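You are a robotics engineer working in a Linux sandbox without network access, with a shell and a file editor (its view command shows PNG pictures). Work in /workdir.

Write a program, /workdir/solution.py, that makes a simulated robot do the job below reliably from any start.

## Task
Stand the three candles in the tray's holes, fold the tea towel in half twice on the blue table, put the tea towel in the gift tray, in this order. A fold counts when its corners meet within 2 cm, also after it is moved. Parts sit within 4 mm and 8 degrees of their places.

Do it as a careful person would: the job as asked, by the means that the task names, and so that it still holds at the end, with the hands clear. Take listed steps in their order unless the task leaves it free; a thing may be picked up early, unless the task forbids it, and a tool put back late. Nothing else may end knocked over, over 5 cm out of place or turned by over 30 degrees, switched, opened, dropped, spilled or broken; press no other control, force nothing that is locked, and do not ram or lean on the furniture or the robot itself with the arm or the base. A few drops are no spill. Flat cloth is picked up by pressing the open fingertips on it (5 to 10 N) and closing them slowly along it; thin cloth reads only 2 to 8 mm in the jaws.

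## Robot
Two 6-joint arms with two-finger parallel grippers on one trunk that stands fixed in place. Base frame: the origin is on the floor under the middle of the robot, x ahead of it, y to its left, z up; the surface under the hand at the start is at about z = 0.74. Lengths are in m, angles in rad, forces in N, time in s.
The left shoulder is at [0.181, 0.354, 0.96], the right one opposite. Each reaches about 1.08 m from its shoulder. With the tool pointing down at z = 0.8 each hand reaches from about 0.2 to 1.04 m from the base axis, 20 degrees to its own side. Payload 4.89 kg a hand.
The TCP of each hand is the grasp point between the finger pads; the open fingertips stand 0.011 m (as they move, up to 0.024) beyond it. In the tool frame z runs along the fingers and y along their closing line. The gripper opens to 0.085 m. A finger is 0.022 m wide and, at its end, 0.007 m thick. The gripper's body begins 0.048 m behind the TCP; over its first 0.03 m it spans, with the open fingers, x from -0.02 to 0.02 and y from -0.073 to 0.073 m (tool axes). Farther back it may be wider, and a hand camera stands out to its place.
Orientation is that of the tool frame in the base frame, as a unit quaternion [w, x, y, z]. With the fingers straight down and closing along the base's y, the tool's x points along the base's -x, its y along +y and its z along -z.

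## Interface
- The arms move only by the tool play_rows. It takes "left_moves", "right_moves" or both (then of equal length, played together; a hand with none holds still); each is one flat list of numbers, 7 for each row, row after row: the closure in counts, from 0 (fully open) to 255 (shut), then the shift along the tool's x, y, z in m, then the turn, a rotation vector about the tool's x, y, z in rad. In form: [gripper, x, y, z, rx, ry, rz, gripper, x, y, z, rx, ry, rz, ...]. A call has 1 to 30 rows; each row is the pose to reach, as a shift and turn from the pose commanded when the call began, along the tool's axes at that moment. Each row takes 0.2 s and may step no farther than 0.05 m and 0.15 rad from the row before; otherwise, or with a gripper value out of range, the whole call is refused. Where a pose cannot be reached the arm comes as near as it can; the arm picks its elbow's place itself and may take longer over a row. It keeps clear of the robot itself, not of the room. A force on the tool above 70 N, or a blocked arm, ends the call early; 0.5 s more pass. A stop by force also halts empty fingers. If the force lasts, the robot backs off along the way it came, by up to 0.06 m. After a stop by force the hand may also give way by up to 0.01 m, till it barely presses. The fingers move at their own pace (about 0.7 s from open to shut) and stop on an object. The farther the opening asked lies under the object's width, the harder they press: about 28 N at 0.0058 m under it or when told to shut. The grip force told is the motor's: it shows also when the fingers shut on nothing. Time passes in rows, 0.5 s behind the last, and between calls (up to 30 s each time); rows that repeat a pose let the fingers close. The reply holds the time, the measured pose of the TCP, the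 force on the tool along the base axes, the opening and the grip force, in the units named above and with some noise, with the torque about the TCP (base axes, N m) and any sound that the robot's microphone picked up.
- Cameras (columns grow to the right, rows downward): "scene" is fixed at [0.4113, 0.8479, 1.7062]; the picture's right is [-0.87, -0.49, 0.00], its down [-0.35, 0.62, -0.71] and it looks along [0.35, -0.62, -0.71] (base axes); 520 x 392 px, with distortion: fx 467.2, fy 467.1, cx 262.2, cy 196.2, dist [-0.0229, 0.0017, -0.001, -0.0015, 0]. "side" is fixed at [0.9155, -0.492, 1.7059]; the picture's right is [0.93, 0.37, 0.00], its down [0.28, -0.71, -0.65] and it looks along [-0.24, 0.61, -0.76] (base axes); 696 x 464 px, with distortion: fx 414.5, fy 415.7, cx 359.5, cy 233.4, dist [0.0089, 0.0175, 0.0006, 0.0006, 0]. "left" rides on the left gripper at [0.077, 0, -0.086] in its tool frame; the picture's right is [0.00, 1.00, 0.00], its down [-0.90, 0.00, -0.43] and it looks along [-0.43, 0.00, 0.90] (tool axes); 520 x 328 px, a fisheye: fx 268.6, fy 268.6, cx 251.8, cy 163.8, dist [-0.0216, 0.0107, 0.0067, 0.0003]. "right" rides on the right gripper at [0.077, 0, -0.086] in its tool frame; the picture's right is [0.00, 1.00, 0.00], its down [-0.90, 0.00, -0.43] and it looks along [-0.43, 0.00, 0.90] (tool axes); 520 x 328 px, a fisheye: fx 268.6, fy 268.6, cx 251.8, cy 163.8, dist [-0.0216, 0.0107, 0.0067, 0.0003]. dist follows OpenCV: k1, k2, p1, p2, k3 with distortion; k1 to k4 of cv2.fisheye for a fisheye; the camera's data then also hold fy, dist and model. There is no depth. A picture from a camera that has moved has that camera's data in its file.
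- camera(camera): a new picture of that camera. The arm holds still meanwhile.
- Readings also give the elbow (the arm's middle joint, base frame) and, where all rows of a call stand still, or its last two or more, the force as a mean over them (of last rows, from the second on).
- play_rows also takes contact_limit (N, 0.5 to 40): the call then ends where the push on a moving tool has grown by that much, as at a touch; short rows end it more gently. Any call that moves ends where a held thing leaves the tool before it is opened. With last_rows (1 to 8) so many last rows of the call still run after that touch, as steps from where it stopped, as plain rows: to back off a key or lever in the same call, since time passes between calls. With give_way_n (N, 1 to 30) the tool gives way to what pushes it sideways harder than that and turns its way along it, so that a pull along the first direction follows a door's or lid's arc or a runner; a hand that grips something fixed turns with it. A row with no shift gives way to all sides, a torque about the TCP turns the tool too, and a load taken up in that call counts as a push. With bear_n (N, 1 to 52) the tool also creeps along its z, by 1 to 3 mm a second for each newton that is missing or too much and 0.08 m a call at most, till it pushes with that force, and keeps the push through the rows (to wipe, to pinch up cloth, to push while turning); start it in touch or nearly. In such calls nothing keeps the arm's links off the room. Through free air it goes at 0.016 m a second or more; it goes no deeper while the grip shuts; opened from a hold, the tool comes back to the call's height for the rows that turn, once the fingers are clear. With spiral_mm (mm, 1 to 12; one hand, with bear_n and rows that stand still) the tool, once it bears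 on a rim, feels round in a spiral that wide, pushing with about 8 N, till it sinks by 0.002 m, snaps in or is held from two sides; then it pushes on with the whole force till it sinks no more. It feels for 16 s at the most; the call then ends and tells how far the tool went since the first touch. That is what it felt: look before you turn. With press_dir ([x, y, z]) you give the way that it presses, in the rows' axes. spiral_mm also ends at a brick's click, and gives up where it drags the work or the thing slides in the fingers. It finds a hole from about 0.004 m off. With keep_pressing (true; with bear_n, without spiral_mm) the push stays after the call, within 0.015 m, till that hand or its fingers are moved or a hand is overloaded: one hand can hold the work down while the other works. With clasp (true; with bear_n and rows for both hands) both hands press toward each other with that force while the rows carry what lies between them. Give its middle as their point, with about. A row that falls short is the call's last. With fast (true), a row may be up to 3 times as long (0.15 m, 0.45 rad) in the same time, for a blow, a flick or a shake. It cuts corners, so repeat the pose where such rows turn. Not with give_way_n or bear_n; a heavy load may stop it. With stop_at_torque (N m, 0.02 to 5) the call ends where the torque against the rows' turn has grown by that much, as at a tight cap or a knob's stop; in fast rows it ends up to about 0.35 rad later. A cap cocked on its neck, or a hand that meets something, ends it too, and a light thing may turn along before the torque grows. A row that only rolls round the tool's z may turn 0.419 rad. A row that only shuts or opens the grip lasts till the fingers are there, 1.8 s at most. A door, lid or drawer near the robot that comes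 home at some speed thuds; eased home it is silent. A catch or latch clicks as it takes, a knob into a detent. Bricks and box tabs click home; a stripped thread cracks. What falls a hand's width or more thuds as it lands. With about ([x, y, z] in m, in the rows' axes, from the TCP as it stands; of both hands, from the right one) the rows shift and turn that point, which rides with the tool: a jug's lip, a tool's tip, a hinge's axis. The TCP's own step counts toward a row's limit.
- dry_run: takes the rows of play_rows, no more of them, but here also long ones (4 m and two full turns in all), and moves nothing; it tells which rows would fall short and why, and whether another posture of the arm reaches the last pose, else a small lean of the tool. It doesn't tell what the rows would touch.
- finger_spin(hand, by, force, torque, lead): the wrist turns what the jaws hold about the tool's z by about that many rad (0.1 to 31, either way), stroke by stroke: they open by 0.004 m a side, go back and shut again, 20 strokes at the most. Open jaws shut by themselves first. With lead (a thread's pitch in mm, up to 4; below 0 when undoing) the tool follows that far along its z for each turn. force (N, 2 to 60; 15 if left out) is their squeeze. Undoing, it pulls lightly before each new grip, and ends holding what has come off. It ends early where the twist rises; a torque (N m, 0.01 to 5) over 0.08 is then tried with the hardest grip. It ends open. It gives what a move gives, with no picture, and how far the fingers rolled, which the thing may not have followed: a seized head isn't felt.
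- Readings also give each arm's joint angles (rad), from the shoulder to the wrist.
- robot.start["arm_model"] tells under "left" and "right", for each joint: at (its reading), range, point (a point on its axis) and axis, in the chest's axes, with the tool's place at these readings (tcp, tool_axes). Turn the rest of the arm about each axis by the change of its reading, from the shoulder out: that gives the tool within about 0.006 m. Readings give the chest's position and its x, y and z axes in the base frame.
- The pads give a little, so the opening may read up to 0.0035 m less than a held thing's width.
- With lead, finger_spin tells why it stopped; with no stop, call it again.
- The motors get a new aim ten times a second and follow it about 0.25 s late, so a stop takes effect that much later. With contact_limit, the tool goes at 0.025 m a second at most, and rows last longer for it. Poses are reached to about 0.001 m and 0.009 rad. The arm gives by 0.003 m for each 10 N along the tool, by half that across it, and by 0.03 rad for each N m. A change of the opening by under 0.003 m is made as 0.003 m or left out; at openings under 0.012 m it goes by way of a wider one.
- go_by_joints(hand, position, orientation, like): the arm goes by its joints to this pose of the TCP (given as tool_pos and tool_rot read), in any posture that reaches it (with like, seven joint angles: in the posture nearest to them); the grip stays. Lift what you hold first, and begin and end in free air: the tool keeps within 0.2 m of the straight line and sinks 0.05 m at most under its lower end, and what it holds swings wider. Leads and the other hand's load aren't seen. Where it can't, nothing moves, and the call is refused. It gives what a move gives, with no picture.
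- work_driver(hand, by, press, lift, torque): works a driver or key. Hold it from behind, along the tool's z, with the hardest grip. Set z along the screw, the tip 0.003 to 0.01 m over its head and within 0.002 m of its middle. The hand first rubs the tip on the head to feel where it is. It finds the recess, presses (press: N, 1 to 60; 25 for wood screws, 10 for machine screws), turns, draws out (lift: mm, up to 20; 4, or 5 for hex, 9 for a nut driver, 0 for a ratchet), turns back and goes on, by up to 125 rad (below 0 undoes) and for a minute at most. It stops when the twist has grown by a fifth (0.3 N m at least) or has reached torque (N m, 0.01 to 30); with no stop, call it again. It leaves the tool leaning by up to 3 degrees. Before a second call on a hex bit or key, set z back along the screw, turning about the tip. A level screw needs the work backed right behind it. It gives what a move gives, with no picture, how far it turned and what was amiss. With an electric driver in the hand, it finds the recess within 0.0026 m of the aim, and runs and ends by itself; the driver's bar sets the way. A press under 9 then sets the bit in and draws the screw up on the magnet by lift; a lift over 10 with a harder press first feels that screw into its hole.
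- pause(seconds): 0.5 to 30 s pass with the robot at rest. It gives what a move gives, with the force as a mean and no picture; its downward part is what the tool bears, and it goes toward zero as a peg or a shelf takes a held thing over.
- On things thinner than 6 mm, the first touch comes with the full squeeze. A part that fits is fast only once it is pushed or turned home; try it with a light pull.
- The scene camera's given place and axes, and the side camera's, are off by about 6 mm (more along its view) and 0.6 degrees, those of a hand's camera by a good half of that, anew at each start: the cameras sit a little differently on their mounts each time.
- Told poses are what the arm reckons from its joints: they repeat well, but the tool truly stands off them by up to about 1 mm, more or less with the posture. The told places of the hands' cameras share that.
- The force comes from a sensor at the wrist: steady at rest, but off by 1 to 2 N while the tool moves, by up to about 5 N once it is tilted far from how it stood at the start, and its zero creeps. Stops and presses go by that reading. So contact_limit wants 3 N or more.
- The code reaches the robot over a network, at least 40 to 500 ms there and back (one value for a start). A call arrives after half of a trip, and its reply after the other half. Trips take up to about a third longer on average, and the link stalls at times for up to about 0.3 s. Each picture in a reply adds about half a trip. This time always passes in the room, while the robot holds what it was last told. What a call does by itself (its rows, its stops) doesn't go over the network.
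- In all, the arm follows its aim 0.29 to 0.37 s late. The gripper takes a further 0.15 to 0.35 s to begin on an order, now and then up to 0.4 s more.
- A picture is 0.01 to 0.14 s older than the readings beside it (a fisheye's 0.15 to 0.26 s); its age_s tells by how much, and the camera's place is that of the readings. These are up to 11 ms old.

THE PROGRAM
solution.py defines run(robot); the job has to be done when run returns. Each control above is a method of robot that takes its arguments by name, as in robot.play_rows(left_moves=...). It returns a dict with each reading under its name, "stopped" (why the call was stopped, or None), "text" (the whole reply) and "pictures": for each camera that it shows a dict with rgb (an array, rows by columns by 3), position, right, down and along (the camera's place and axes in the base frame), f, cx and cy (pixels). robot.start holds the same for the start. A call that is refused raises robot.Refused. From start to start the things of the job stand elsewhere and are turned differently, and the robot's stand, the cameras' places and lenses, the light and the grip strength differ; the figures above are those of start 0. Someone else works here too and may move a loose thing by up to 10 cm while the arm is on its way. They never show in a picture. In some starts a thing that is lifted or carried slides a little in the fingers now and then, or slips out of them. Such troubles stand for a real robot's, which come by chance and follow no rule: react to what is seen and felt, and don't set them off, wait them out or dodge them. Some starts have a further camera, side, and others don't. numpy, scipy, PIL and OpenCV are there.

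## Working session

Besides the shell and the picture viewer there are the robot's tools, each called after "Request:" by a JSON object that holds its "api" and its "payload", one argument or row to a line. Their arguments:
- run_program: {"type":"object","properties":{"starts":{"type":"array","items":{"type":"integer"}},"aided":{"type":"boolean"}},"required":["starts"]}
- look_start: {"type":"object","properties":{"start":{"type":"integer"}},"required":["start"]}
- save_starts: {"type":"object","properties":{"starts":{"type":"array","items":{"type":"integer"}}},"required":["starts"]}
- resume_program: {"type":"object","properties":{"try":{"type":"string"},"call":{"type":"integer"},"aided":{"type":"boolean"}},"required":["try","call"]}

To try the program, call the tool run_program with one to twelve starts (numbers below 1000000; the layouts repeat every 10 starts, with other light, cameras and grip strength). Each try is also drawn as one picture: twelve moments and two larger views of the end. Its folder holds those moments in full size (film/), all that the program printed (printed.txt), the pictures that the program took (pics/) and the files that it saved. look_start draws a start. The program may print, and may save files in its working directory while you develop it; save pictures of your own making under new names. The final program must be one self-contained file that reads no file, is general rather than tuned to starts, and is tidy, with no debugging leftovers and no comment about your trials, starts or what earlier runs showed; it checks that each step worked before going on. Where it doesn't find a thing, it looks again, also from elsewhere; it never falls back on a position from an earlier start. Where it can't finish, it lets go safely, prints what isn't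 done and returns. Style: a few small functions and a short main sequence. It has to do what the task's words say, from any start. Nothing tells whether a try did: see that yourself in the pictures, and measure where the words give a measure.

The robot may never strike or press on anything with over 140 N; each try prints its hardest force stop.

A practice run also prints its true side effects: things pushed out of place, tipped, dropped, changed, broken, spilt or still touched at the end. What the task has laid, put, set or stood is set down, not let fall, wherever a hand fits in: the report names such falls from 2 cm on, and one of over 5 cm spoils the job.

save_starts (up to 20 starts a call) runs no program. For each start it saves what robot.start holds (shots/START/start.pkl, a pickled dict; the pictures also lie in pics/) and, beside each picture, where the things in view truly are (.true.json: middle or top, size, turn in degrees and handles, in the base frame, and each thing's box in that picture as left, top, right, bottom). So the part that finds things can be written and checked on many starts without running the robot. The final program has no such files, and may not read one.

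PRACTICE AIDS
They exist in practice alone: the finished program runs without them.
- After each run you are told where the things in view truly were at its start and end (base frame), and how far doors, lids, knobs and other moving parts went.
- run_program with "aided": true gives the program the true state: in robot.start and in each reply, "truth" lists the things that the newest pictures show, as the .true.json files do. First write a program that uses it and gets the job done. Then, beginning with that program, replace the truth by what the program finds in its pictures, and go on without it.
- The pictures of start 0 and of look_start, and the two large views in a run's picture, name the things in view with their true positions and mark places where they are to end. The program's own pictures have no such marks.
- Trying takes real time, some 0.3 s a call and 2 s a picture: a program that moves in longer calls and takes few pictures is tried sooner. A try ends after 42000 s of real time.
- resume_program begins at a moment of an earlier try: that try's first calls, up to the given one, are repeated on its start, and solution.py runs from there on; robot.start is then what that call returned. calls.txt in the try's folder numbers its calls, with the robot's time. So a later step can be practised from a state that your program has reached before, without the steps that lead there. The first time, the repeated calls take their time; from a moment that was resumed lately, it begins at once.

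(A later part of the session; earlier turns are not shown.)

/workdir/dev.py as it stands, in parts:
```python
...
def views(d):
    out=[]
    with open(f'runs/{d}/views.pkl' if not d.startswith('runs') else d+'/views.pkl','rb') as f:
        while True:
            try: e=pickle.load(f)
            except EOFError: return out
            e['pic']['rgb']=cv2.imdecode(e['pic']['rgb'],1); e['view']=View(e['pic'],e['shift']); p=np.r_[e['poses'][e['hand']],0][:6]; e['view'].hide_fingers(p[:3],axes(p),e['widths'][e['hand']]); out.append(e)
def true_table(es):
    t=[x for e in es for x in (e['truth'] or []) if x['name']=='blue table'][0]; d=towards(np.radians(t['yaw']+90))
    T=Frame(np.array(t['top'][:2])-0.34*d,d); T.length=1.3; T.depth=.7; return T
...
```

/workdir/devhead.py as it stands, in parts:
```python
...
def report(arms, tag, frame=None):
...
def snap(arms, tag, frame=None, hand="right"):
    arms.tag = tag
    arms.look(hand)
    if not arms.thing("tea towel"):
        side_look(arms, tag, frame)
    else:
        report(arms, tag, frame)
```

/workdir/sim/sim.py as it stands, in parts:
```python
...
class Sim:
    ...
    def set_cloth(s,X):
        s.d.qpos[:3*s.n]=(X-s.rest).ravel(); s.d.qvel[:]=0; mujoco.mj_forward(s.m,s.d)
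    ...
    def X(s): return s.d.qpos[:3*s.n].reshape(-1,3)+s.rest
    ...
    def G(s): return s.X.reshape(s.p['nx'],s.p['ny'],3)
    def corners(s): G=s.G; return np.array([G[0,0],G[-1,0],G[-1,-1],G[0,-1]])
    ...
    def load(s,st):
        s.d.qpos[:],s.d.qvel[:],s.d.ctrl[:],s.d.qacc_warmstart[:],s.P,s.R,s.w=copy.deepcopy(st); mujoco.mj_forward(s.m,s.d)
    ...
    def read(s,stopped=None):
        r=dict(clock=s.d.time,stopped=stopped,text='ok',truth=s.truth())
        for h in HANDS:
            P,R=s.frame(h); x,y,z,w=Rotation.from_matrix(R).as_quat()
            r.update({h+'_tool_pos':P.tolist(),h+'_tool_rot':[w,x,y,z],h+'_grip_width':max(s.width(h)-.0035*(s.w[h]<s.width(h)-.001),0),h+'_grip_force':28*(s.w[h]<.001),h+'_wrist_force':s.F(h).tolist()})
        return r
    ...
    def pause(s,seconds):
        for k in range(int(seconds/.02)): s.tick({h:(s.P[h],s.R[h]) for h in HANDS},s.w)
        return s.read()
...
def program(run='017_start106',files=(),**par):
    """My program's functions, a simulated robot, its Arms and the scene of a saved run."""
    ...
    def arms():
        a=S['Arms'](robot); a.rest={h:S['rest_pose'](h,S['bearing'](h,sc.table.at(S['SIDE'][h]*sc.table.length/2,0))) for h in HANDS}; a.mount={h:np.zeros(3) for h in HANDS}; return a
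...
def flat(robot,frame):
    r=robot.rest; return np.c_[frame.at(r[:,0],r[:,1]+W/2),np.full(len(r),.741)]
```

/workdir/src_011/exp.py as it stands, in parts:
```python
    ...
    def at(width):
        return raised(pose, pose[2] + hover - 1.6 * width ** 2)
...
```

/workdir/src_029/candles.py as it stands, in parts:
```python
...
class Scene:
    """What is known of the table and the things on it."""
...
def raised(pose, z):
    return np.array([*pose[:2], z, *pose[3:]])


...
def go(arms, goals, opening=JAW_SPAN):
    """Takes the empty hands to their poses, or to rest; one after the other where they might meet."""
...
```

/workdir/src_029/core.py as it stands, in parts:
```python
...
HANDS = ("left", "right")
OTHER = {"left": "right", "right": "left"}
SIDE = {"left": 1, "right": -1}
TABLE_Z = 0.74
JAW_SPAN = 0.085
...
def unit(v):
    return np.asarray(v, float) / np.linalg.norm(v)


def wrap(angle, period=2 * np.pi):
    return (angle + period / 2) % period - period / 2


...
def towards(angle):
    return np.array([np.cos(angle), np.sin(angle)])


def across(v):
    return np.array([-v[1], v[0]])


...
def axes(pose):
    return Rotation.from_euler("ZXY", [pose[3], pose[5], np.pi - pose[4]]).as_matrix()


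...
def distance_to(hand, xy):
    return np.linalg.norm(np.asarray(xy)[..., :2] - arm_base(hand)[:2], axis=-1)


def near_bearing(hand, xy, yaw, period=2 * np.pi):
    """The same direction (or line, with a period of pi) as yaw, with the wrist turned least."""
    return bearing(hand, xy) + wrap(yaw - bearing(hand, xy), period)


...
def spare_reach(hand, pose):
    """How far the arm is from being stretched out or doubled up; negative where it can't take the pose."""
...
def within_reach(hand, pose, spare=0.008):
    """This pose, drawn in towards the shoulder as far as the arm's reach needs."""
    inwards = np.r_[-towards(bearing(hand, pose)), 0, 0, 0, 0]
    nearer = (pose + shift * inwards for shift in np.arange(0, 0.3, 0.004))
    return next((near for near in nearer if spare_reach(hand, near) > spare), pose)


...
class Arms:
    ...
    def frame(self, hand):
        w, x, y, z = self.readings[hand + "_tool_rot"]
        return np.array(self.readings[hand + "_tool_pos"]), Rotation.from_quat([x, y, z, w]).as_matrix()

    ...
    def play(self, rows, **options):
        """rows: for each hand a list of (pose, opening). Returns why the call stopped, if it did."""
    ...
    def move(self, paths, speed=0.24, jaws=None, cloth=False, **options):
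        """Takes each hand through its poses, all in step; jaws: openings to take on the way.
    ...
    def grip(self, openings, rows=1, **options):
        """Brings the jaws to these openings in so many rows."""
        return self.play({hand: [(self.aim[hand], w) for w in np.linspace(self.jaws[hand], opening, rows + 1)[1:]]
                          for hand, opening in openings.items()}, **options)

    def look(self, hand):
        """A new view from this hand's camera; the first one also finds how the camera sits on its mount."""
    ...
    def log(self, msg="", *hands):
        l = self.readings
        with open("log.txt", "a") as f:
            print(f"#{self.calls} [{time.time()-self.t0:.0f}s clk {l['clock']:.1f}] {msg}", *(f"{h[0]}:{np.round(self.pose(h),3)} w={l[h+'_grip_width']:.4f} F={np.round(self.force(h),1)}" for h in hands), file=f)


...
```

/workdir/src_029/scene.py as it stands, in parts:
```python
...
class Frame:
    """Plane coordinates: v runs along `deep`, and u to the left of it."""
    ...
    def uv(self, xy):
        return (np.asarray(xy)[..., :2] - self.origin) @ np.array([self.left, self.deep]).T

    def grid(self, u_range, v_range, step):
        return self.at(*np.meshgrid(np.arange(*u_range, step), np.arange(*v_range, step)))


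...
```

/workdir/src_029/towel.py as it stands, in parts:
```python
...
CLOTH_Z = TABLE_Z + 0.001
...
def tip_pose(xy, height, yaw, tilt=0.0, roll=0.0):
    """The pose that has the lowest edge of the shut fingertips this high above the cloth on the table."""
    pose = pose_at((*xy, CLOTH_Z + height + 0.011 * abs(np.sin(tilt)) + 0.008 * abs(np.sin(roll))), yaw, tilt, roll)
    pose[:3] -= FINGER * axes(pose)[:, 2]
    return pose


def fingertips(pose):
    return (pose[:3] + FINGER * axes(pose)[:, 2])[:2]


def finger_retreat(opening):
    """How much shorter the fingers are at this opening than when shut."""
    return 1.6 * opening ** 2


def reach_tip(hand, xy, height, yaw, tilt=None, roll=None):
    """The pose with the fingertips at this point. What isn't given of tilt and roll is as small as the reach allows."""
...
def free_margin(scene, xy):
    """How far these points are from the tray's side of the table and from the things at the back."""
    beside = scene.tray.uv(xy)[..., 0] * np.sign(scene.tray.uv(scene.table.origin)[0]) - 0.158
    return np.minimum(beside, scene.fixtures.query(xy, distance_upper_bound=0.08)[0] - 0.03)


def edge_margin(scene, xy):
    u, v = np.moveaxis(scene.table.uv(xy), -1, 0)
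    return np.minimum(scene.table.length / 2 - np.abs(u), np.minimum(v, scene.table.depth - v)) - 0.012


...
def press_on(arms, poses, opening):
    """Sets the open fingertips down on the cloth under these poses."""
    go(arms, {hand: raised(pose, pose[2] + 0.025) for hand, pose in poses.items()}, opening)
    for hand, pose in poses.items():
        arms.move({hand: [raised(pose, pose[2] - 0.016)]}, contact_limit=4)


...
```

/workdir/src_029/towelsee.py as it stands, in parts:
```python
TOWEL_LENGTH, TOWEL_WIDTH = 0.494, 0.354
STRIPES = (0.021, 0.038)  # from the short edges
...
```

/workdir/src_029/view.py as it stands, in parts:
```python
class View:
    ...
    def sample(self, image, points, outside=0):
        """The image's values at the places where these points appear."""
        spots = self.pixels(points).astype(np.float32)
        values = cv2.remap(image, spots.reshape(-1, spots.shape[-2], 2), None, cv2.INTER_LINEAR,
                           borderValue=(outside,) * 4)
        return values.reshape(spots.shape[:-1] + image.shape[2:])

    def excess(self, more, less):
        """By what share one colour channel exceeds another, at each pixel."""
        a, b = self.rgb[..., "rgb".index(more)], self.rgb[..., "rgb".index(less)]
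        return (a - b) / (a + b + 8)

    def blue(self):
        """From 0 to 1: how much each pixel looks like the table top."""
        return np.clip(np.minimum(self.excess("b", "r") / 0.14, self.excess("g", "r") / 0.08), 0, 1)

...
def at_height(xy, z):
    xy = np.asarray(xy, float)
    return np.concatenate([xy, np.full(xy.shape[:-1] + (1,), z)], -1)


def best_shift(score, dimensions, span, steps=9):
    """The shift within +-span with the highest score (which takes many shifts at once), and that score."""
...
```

View /workdir/pics/m.png

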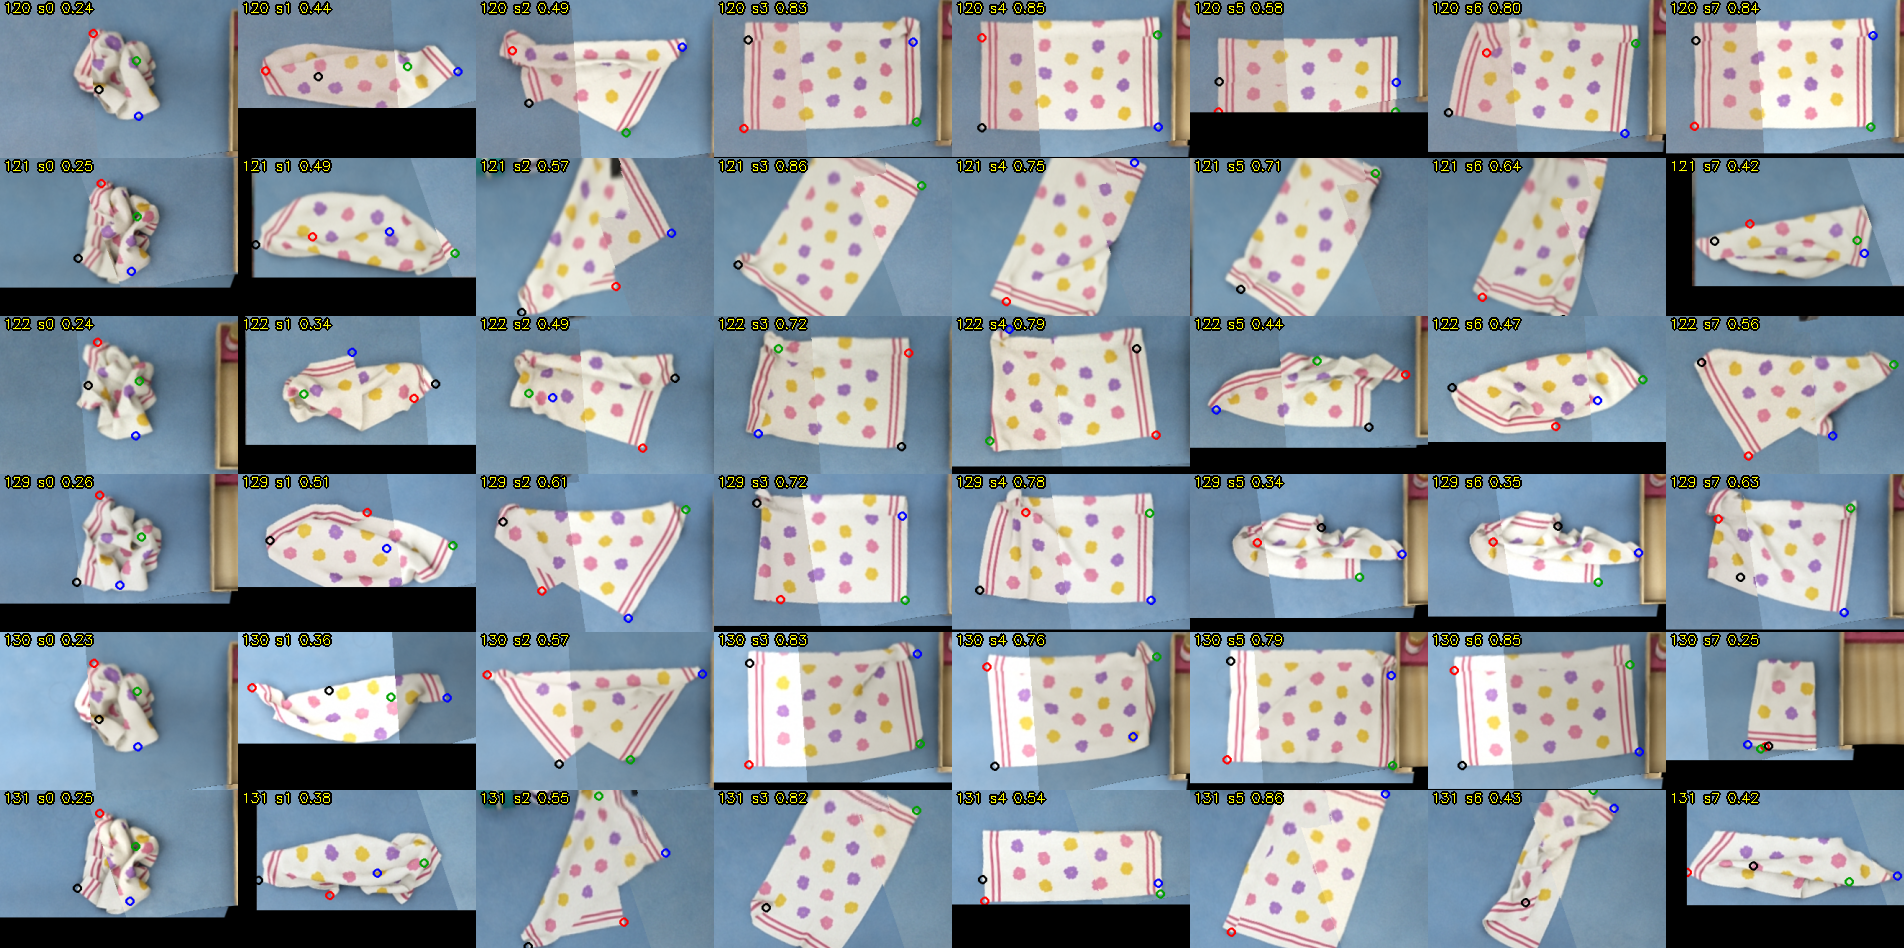

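```bash
cd /workdir && cp -r src src_030 && cp exp.py exp_030.py && cat > src/fold.py <<'E'


PACKET_LENGTH, PACKET_WIDTH = TOWEL_LENGTH / 2, TOWEL_WIDTH / 2
OVERHANG = 0.024  # how far an edge of the cloth juts out beyond the table's when it is taken
TAIL = 0.025  # how far inside the table's edge the corners are to meet
LEAN = 0.9  # of fingers that take an edge by its faces

# Places of the fingertips: v from the table's near edge, height, and lean towards v.
OVERLOOK, NIP = (-0.06, 0.13, 0.4), (-0.006, -0.004, LEAN)


class Brink(Frame):
    """A frame on the table's near edge. holds: the u of each hand; tilts: how far it points towards the other."""

    def __init__(self, origin, deep, holds, tilts):
        super().__init__(origin, deep)
        self.holds, self.tilts = holds, tilts

    def pose(self, hand, v, height, lean):
        """The shut fingertips at this place, closing along v and leaning as the arm allows."""
        leans = sorted(np.arange(-20, 27) / 20, key=lambda other: abs(other - lean))
        poses = [tip_pose(self.at(self.holds[hand], v), height, self.yaw - SIDE[hand] * np.pi / 2, self.tilts[hand],
                          SIDE[hand] * other) for other in leans]
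        return next((pose for pose in poses if spare_reach(hand, pose) > 0.008), None) if any(
            spare_reach(hand, pose) > 0.008 for pose in poses) else max(poses, key=lambda pose: spare_reach(hand, pose))

    def follow(self, arms, way, speed=0.2):
        arms.move({hand: [self.pose(hand, *point) for point in way] for hand in self.holds}, speed, cloth=True)
E
cat > sim/s5.py <<'E'
from sim import *
import sys
S,r,mk,sc=program('013_start76',nx=17,ny=13,it=40,mu_t=float(sys.argv[1]),mu_c=.8,young=float(sys.argv[2])); globals().update({k:v for k,v in S.items() if k[0]!='_'})
f=Frame(sc.table.at(.15,-.024),sc.table.deep); X=flat(r,f); r.set_cloth(X); t=time.time(); r.pause(1.5); print(time.time()-t, np.round(r.corners()[:,2]-.74,4))
# doubled
R=r.rest; y=R[:,1]+W/2; X=np.c_[Frame(sc.table.at(.15,.03),sc.table.deep).at(R[:,0],np.where(y<W/2,y,W-y)-.012*(np.abs(y-W/2)<1e-6)),.741+np.where(y>W/2+1e-6,.012,0)+.006*(np.abs(y-W/2)<1e-6)]
r.set_cloth(X); t=time.time(); r.pause(1.5); print(time.time()-t, r.X[:,2].max(), np.round(1000*(r.G[8,:,2]-.74)))
E
cd sim && timeout 300 python3 s5.py .5 1e4; timeout 300 python3 s5.py .5 1e5
```

```text
0.4723355770111084 [-0.0278 -0.0278  0.001   0.001 ]
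6.282058477401733 0.7436245514322689 [1. 1. 1. 1. 1. 1. 1. 3. 3. 3. 3. 3. 3.]
0.5247578620910645 [-0.0278 -0.0278  0.001   0.001 ]
6.441332101821899 0.74343307685069 [1. 1. 1. 1. 1. 1. 1. 3. 3. 3. 3. 3. 3.]
```

```bash
cd /workdir/sim && (timeout 300 python3 s5.py .5 5e5 &  timeout 300 python3 s5.py .5 2e6; wait); python3 -c "import mujoco; print(mujoco.__version__)"
```

```text
1.0359666347503662 [-0.0101 -0.0101  0.001   0.001 ]
5.317663908004761 0.744108697709936 [1. 1. 1. 1. 1. 1. 1. 3. 3. 3. 3. 3. 3.]
0.9378948211669922 [-0.0251 -0.0251  0.001   0.001 ]
5.713306903839111 0.7440071814561928 [1. 1. 1. 1. 1. 1. 1. 3. 3. 3. 4. 3. 3.]
3.10.0
```

```bash
cd /workdir && cat t42.py; python3 - <<'E'
exec(open('dev2.py').read())
ims=[]
for d,pat in (('030_start124','strip'),('030_start120','close'),('030_start128','strip')):
    es=[e for e in views(d) if e['tag'].startswith(pat)][:2]
    ims+=[cv2.resize(e['pic']['rgb'],None,fx=1.6,fy=1.6,interpolation=cv2.INTER_CUBIC) for e in es]
grid(ims,2)
E
```

```text
exec(open('dev2.py').read())
ims=[]
for d in sys.argv[1:]:
  for e in views(d):
    t=e['tag']; r=e['view'].rgb
    if t.startswith('hang'): ims.append(label(cv2.resize(r[20:230,110:405][::-1,::-1],None,fx=1.5,fy=1.5,interpolation=cv2.INTER_CUBIC),t))
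    elif t.startswith(('packet','tray')) and 'fold' not in t: ims.append(label(cv2.resize(r[20:230,110:405][::-1,::-1],None,fx=1.5,fy=1.5),t))
grid(ims,5)
```

View /workdir/pics/m.png

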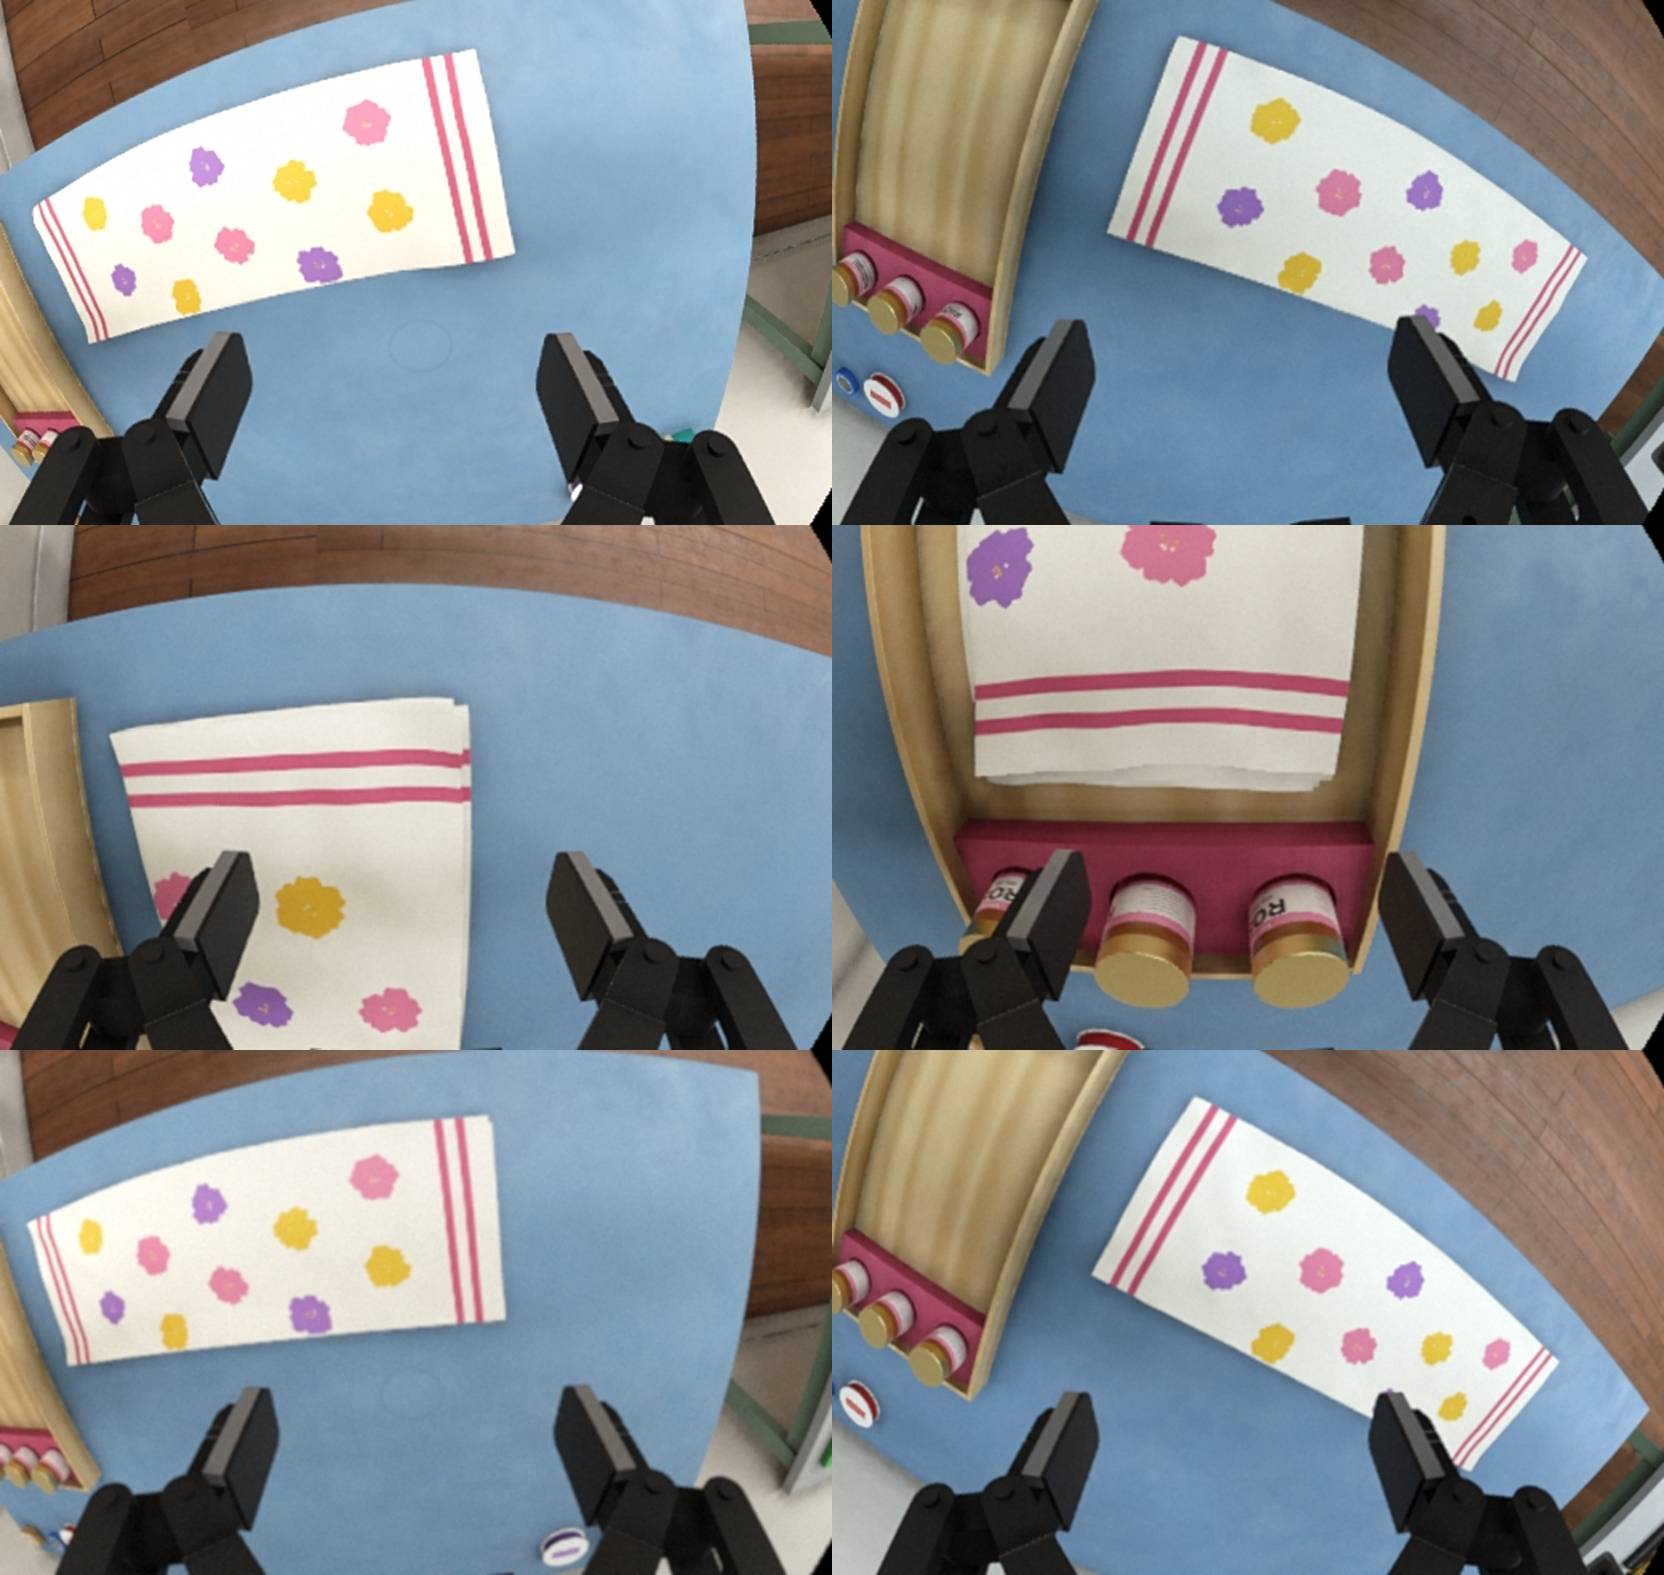

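```bash
cd /workdir && cat > src/fold.py <<'E'


PACKET_LENGTH, PACKET_WIDTH = TOWEL_LENGTH / 2, TOWEL_WIDTH / 2
OVERHANG = 0.023  # how far an edge of the cloth juts out beyond the table's when it is taken
TAIL = 0.025  # how far inside the table's edge the corners are to meet
SETBACK = 0.006  # the second fold is made this much short: its upper half creeps forward when the packet is turned over

# Places of the fingertips: v from the table's near edge, height, and lean towards v.
OVERLOOK, NIP = (-0.06, 0.13, 0.4), (-0.006, -0.004, 0.9)


class Hold(Frame):
    """A frame at an edge of the cloth, v into it. spots: the u of each hand; tilts: how far it points towards the other."""

    def __init__(self, origin, deep, spots, tilts):
        super().__init__(origin, deep)
        self.spots, self.tilts = spots, tilts

    def on(self, frame, v=0.0):
        return Hold(frame.at(0, v), frame.deep, self.spots, self.tilts)

    def pose(self, hand, v, height, lean):
        """The shut fingertips at this place, closing along v, and leaning as nearly so as the arm allows; or None."""
        poses = (tip_pose(self.at(self.spots[hand], v), height, self.yaw - SIDE[hand] * np.pi / 2, self.tilts[hand], SIDE[hand] * other)
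                 for other in sorted(np.arange(-10, 14) / 10, key=lambda other: abs(other - lean)))
        return next((pose for pose in poses if spare_reach(hand, pose) > 0.006), None)

    def poses(self, v, height, lean):
        """Those of both hands, drawn in as far as either arm needs."""
        for short in np.arange(0, 0.2, 0.005):
            poses = {hand: self.pose(hand, v - short, height, lean) for hand in self.spots}
            if all(pose is not None for pose in poses.values()):
                return poses
        raise Stuck

    def follow(self, arms, way, speed=0.2):
        stages = [self.poses(*point) for point in way]
        arms.move({hand: [stage[hand] for stage in stages] for hand in self.spots}, speed, cloth=True)


def folding_way(length):
    """Up till the cloth hangs, out over the table's edge till half of it lies on the top, and back above its tail."""
    free, crease = length - 0.017, TAIL + length / 2
    radius = free - length / 2
    return [[(-0.012, 0.05, 0.9), (-0.04, 0.6 * free, 0.6), (-0.08, free, 0.4)],
            [(-0.06, 0.62 * free, 0.6), (crease - 0.08, 0.62 * free, 0.9), (crease - 0.035, 0.72 * free, 0.9), (crease + 0.005, radius, 0.9),
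             (crease - 0.4 * radius, 0.85 * radius, 0.8), (TAIL + 0.065, 0.09, 0.5)]]


def find_brink(scene, spots, way, tilts, width):
    """The hold on the table's near edge, with room for cloth this wide, where the arms follow this way best."""
    def strain(hand, hold):
        poses = [(hold.pose(hand, *point), point[2]) for point in [NIP, NIP, NIP, *way]]
        return sum(2 if pose is None else abs(SIDE[hand] * pose[5] - lean) ** 2 for pose, lean in poses) + 0.1 * abs(hold.tilts[hand] - tilts[0])

    choices = []
    for u in np.arange(-0.4, 0.41, 0.04):
        holds = [Hold(scene.table.at(u, 0), scene.table.deep, spots, dict.fromkeys(spots, tilt)) for tilt in tilts]
        place = holds[0].grid((-width / 2, width / 2 + 0.005), (0.03, 0.4), width / 4)
        if min(free_margin(scene, place).min(), edge_margin(scene, place).min()) > 0.01:
            best = {hand: min((strain(hand, hold), hold.tilts[hand]) for hold in holds) for hand in spots}
            far = max(distance_to(hand, holds[0].at(spot, 0)) for hand, spot in spots.items())
            choices.append((sum(cost for cost, _ in best.values()) + far, Hold(holds[0].origin, holds[0].deep, spots, {hand: tilt for hand, (_, tilt) in best.items()})))
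    return min(choices, key=lambda choice: choice[0])[1]
E
cat > t45.py <<'E'
import sys,time
S={}
for n in 'core view scene candles towelsee towel fold'.split(): exec(open(f'src/{n}.py').read(),S)
globals().update({k:v for k,v in S.items() if k[0]!='_'})
def load_scene(d):
    p=pickle.load(open(f'runs/{d}/scene.pkl','rb'))
    def fr(v):
        f=Frame(v['origin'],v['deep']); f.__dict__.update(v); return f
    sc=Scene(fr(p['table']),fr(p['tray'])); sc.back=p['back']; sc.fixtures=spatial.KDTree(np.vstack([sc.back,(9,9)])); return sc
for k in range(120,130):
    sc=load_scene(f'030_start{k}')
    for L,W,sp,tl in ((TOWEL_WIDTH,TOWEL_LENGTH,0.227,(0,-0.3,0.3,-0.6)),(TOWEL_LENGTH,0.2,0.065,(0.3,0.45))):
        t=time.time(); way=sum(folding_way(L),[]); b=find_brink(sc,{'left':sp,'right':-sp},way,tl,W); t=time.time()-t
        out=[]
        for p in [OVERLOOK,NIP]+way:
            ps=b.poses(*p); out.append(f"{ps['left'][5]:.1f}/{-ps['right'][5]:.1f}"+(f"({1000*(p[0]-b.uv(fingertips(ps['left']))[1]):.0f})" if abs(p[0]-b.uv(fingertips(ps['left']))[1])>.001 else ''))
        print(k,f'{t:.1f}s u0 {sc.table.uv(b.origin)[0]:.2f}',list(b.tilts.values()),' '.join(out))
E
python3 t45.py; python3 - <<'E'
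exec(open('dev2.py').read())
for k in range(120,132):
    d=f'030_start{k}'; sc=load_scene(d); es=views(d)[:6]; T=true_table(es); T=Frame(T.at(0,-0.01),T.deep)
    print(k,np.round(1000*T.uv(sc.table.at(np.array([-.1,.4]),0))[:,1],1),end=' | ')
E
```

```text
120 0.1s u0 0.08 [0, 0] 0.4/0.4 0.9/0.9 0.9/0.9 0.6/0.6 0.4/0.4 0.6/0.6 0.9/0.9 0.9/0.9 0.9/0.9 0.8/0.8 0.5/0.5
120 0.1s u0 -0.04 [0.3, 0.3] 0.4/0.4 0.9/0.9 0.9/0.9 0.6/0.6 0.4/0.4 0.6/0.6 0.9/0.9 0.9/0.9 0.9/0.9 0.8/0.8 0.5/0.5
121 0.1s u0 0.16 [0, 0] 0.4/0.4 0.9/0.9 0.9/0.9 0.6/0.6 0.4/0.4 0.6/0.6 0.9/0.9 0.9/0.9 0.9/0.9 0.8/0.8 0.5/0.5
121 0.2s u0 0.20 [0.3, 0.3] 0.4/0.4 0.9/0.9 0.9/0.9 0.6/0.6 0.4/0.4 0.6/0.6 0.9/0.9 1.0/0.9 1.2/0.9(10) 0.8/0.8 0.5/0.5
122 0.1s u0 0.08 [0, 0] 0.4/0.4 0.9/0.9 0.9/0.9 0.6/0.6 0.4/0.4 0.6/0.6 0.9/0.9 0.9/0.9 0.9/0.9 0.8/0.8 0.5/0.5
122 0.1s u0 0.04 [0.3, 0.3] 0.4/0.4 0.9/0.9 0.9/0.9 0.6/0.6 0.4/0.4 0.6/0.6 0.9/0.9 0.9/0.9 0.9/0.9 0.8/0.8 0.5/0.5
123 0.1s u0 0.08 [0, 0] 0.4/0.4 0.9/0.9 0.9/0.9 0.6/0.6 0.4/0.4 0.6/0.6 0.9/0.9 0.9/0.9 0.9/0.9 0.8/0.8 0.5/0.5
123 0.1s u0 -0.04 [0.3, 0.3] 0.4/0.4 0.9/0.9 0.9/0.9 0.6/0.6 0.4/0.4 0.6/0.6 0.9/0.9 0.9/0.9 0.9/0.9 0.8/0.8 0.5/0.5
124 0.1s u0 0.08 [0, 0] 0.4/0.4 0.9/0.9 0.9/0.9 0.6/0.6 0.4/0.4 0.6/0.6 0.9/0.9 0.9/0.9 0.9/0.9 0.8/0.8 0.5/0.5
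124 0.1s u0 0.04 [0.3, 0.3] 0.4/0.4 0.9/0.9 0.9/0.9 0.6/0.6 0.4/0.4 0.6/0.6 0.9/0.9 0.9/0.9 0.9/0.9 0.8/0.8 0.5/0.5
125 0.1s u0 0.08 [0, 0] 0.4/0.4 0.9/0.9 0.9/0.9 0.6/0.6 0.4/0.4 0.6/0.6 0.9/0.9 0.9/0.9 0.9/0.9 0.8/0.8 0.5/0.5
125 0.1s u0 0.04 [0.3, 0.3] 0.4/0.4 0.9/0.9 0.9/0.9 0.6/0.6 0.4/0.4 0.6/0.6 0.9/0.9 0.9/0.9 0.9/0.9 0.8/0.8 0.5/0.5
126 0.1s u0 0.12 [0, 0] 0.4/0.4 0.9/0.9 0.9/0.9 0.6/0.6 0.4/0.4 0.6/0.6 0.9/0.9 0.9/0.9 0.9/0.9 0.8/0.8 0.5/0.5
126 0.1s u0 0.12 [0.3, 0.3] 0.4/0.4 0.9/0.9 0.9/0.9 0.6/0.6 0.4/0.4 0.6/0.6 0.9/0.9 0.9/0.9 0.9/0.9 0.8/0.8 0.5/0.5
127 0.1s u0 0.08 [0, 0] 0.4/0.4 0.9/0.9 0.9/0.9 0.6/0.6 0.4/0.4 0.6/0.6 0.9/0.9 0.9/0.9 0.9/0.9 0.8/0.8 0.5/0.5
127 0.1s u0 0.08 [0.3, 0.3] 0.4/0.4 0.9/0.9 0.9/0.9 0.6/0.6 0.4/0.4 0.6/0.6 0.9/0.9 0.9/0.9 0.9/0.9 0.8/0.8 0.5/0.5
128 0.1s u0 0.08 [0, 0] 0.4/0.4 0.9/0.9 0.9/0.9 0.6/0.6 0.4/0.4 0.6/0.6 0.9/0.9 0.9/0.9 0.9/0.9 0.8/0.8 0.5/0.5
128 0.1s u0 -0.04 [0.3, 0.3] 0.4/0.4 0.9/0.9 0.9/0.9 0.6/0.6 0.4/0.4 0.6/0.6 0.9/0.9 0.9/0.9 0.9/0.9 0.8/0.8 0.5/0.5
129 0.1s u0 0.08 [0, 0] 0.4/0.4 0.9/0.9 0.9/0.9 0.6/0.6 0.4/0.4 0.6/0.6 0.9/0.9 0.9/0.9 0.9/0.9 0.8/0.8 0.5/0.5
129 0.1s u0 -0.04 [0.3, 0.3] 0.4/0.4 0.9/0.9 0.9/0.9 0.6/0.6 0.4/0.4 0.6/0.6 0.9/0.9 0.9/0.9 0.9/0.9 0.8/0.8 0.5/0.5
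120 [5. 5.] | 121 [-7.1 -7.1] | 122 [5. 5.] | 123 [-0. -0.] | 124 [-2.9 -5.9] | 125 [-5. -5.] | 126 [-0. -0.] | 127 [5. 5.] | 128 [-0. -0.] | 129 [-0. -0.] | 130 [ 1.8 -3.9] | 131 [-6.8 -5.3] | 
```

```bash
cd /workdir && python3 - <<'E'
s=open('src/fold.py').read()
s=s.replace('''# Places of the fingertips: v from the table's near edge, height, and lean towards v.
OVERLOOK, NIP = (-0.06, 0.13, 0.4), (-0.006, -0.004, 0.9)
''','''# Places of the fingertips: v, height, and lean towards v; from the table's near edge, the last two ways in the tray's frame.
OVERLOOK, NIP = (-0.06, 0.13, 0.4), (-0.006, -0.004, 0.9)
UP_WAY = [(0, 0.03, 0.9), (0.09, 0.2, 0.9), (0.09, 0.31, 0.7)]
DOWN_WAY = [(-0.3, 0.31, 0.5), (-0.41, 0.31, 0.5), (-0.41, 0.225, 0.5), (-0.3, 0.19, 0.3), (-0.2, 0.11, 0.1), (-0.12, 0.04, 0),
            (-0.095, 0.017, -0.1)]
OFF_WAY = [(-0.085, 0.03, -0.05), (-0.085, 0.1, 0)]
''')
s+='''

def slide(arms, edge, goal, spots):
    """Draws the cloth along the table with the fingertips till its edge lies at the goal. spots: u and v by hand."""
    opening, turn = 0.08 * (len(spots) == 1), wrap(goal.yaw - edge.yaw)

    def pose(hand, share):
        frame = Frame(edge.origin + share * (goal.origin - edge.origin), towards(edge.yaw + share * turn))
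        yaw = near_bearing(hand, goal.origin, goal.yaw) - (1 - share) * turn
        return reach_tip(hand, frame.at(*spots[hand]), 0.002 - finger_retreat(opening), yaw)

    press_on(arms, {hand: pose(hand, 0) for hand in spots}, opening)
    down = {hand: np.r_[0, 0, arms.aim[hand][2] - pose(hand, 0)[2] - 0.001, 0, 0, 0] for hand in spots}
    arms.move({hand: [pose(hand, share) + down[hand] for share in (*np.linspace(0, 1, 2 + int(8 * abs(turn))), 1)] for hand in spots}, 0.12)
    arms.log("slid", *spots)  # dev
    arms.move({hand: [within_reach(hand, raised(arms.aim[hand], arms.aim[hand][2] + 0.04))] for hand in spots})


def sight_corner(view, place, long, short):
    """Where a corner of the towel lies near this place, from where its two stripes end; None if they don't show."""
    a, b = np.meshgrid(np.add.outer(STRIPES, (-0.006, -0.0015, 0.0015, 0.006)), np.arange(-0.015, 0.034, 0.002))
    weights = (np.tile((-1, 1, 1, -1), 2) * np.sign(b)).ravel() / np.sum(b > 0) * 2
    marks, red = place + np.outer(a, long) + np.outer(b, short), view.excess("r", "g")
    shift, contrast = best_shift(lambda shifts: view.sample(red, at_height(marks + shifts[:, None], CLOTH_Z + 0.002)) @ weights, 2, 0.045, 31)
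    view.dev = shift, contrast  # dev
    return place + shift if contrast > 0.1 else None


def sight_edge(views, guess, width, anchor):
    """This hold, moved on to the edge whose corners show near it; None if they don't. anchor: the hand at a true corner."""
    corners = {}
    for hand, view in views.items():
        sides = -SIDE[hand] * guess.left, guess.deep
        corners[hand] = sight_corner(view, guess.at(SIDE[hand] * width / 2, 0), *sides[::1 if width > TOWEL_WIDTH else -1])
    if any(corner is None for corner in corners.values()):
        return None
    span = corners["left"] - corners["right"]
    views["left"].span = np.linalg.norm(span)  # dev
    if abs(np.linalg.norm(span) - width) > 0.016:
        return None
    return guess.on(Frame(corners[anchor] - SIDE[anchor] * width / 2 * unit(span), -across(span)))


def brink_error(views, brink, width):
    """How far beyond this frame the table's edge shows, beside cloth this wide."""
    counts = [(view.sample(view.blue(), at_height(brink.at(*np.meshgrid(SIDE[hand] * (width / 2 + np.linspace(0.02, 0.05, 7)), np.arange(-0.0195, 0.02, 0.001))), TABLE_Z)) > 0.5).sum(axis=0)
              for hand, view in views.items()]
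    return 0.02 - 0.001 * np.median(counts)


def nip(arms, edge, bite):
    """Brings the lower fingers up under the jutting edge and shuts the upper ones on it, this far in."""
    def pose(hand, opening, back=0.0, down=0.0):
        shut = edge.poses(bite - back, NIP[1] - down, NIP[2])[hand]
        tool = axes(shut)
        return shut + np.r_[tool @ (0, np.sign(tool[2, 1]) * opening / 2, finger_retreat(opening)), 0, 0, 0]

    arms.move({hand: [pose(hand, JAW_SPAN, *off) for off in ((0.045, 0.03), (0, 0.03), (0, 0))] for hand in edge.spots})
    arms.play({hand: [(pose(hand, share * JAW_SPAN), max(share - 0.2, 0.28) * JAW_SPAN) for share in (1, 0.75, 0.5, 0.25, 0)]
               + [(pose(hand, 0), 0)] * 2 for hand in edge.spots})
    arms.log(f"nipped {bite:.3f}", *edge.spots)  # dev


def take_edge(arms, scene, edge, brink, width, anchor, spots):
    """Slides this edge out over the table's and takes it by its faces. Returns how far in, or None."""
    for _ in range(3):
        slide(arms, edge, brink.on(brink, -OVERHANG), spots)
        go(arms, brink.poses(*OVERLOOK))
        arms.tag = "over"  # dev
        views = {hand: arms.look(hand) for hand in HANDS}
        edge = sight_edge(views, brink.on(brink, -OVERHANG), width, anchor)
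        error = brink_error(views, brink, width)
        report(arms, f"over {[(np.round(1000 * v.dev[0] @ np.array([brink.left, brink.deep]).T, 1).tolist(), round(v.dev[1], 2)) for v in views.values()]} span {getattr(views['left'], 'span', 0):.3f} brink {1000 * error:.1f}", brink)  # dev
        for frame in (brink, scene.table):
            frame.origin = frame.at(0, error)
        if edge is None:
            return None
        juts = [-brink.uv(edge.at(u, 0))[1] for u in edge.spots.values()]
        if min(juts) > 0.016 and max(juts) < 0.035:
            bite = min(min(juts) + NIP[0], 0.02)
            nip(arms, edge, bite)
            return bite
    return None


def double(arms, brink, length, width, anchor, bite, rest):
    """Lays the lower half of the held cloth on the table and sets the held corners down on its corners."""
    up, out = folding_way(length)
    for _ in range(2):
        brink.follow(arms, up, 0.24)
        arms.robot.pause(seconds=0.5)
        arms.calls += 1  # dev
        snap(arms, "hang", brink)  # dev
        brink.follow(arms, out)
        arms.tag = "tail"  # dev
        views = {hand: arms.look(hand) for hand in HANDS}
        tail = sight_edge(views, brink.on(brink, TAIL), width, anchor)
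        report(arms, f"tail {[(np.round(1000 * v.dev[0] @ np.array([brink.left, brink.deep]).T, 1).tolist(), round(v.dev[1], 2)) for v in views.values()]} span {getattr(views['left'], 'span', 0):.3f}", brink)  # dev
        if tail:
            break
        up = [(TAIL + 0.1, 0.6 * length, 0.6), (TAIL + 0.05, *up[-1][1:]), up[-1]]
    place = tail or brink.on(brink, TAIL)
    place.follow(arms, [(bite + 0.015, 0.04, 0.9), (bite, rest, 0.9)], 0.12)
    arms.log("placed", *HANDS)  # dev
    arms.grip(dict.fromkeys(HANDS, 0.016), 2)
    place.follow(arms, [(bite - 0.04, rest + 0.002, 0.9), (bite - 0.05, 0.06, 0.8)], 0.1)
    return tail


def fold_lengthwise(arms, scene, edge):
    """Takes this long edge to the other one. Returns where they meet, or None."""
    spots = {hand: SIDE[hand] * (TOWEL_LENGTH / 2 - 0.02) for hand in HANDS}
    brink = find_brink(scene, spots, sum(folding_way(TOWEL_WIDTH), []), (0, -0.3), TOWEL_LENGTH)
    bite = take_edge(arms, scene, edge, brink, TOWEL_LENGTH, "right", {hand: (SIDE[hand] * 0.19, 0.07) for hand in HANDS})
    return bite and double(arms, brink, TOWEL_WIDTH, TOWEL_LENGTH, "right", bite, 0.009)


def fold_across(arms, scene, strip):
    """Turns one end of the strip to the table's edge and takes it to the other end.
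    Returns where they meet and on which hand's side the corners lie, or None."""
    def turn(near):
        spots = {near: SIDE[near] * (PACKET_WIDTH / 2 - 0.018), OTHER[near]: -SIDE[near] * (PACKET_WIDTH / 2 - 0.034)}
        return near, find_brink(scene, spots, sum(folding_way(TOWEL_LENGTH), []), (0.3,), PACKET_WIDTH)

    near, brink = min(map(turn, HANDS), key=lambda plan: distance_to(OTHER[plan[0]], plan[1].at(0, 0.34)))
    end = Frame(strip.at(SIDE[near] * TOWEL_LENGTH / 2, PACKET_WIDTH / 2), -SIDE[near] * strip.left)
    anchor = OTHER[near]
    near, brink = near, turn(anchor)[1]
    bite = take_edge(arms, scene, end, brink, PACKET_WIDTH, anchor, {near: (0, 0.09), anchor: (0, 0.37)})
    tail = bite and double(arms, brink, TOWEL_LENGTH, PACKET_WIDTH, anchor, bite + SETBACK, 0.012)
    return tail and (tail, anchor)
'''
open('src/fold.py','w').write(s)
E
python3 - <<'E'
# which side do the corners end on? strip: v=0 is the open edge. near = right: end.deep = +left(strip); end.left = across(left) = -deep(strip) -> open edge is on the LEFT.
E
```

```text
(no output)
```

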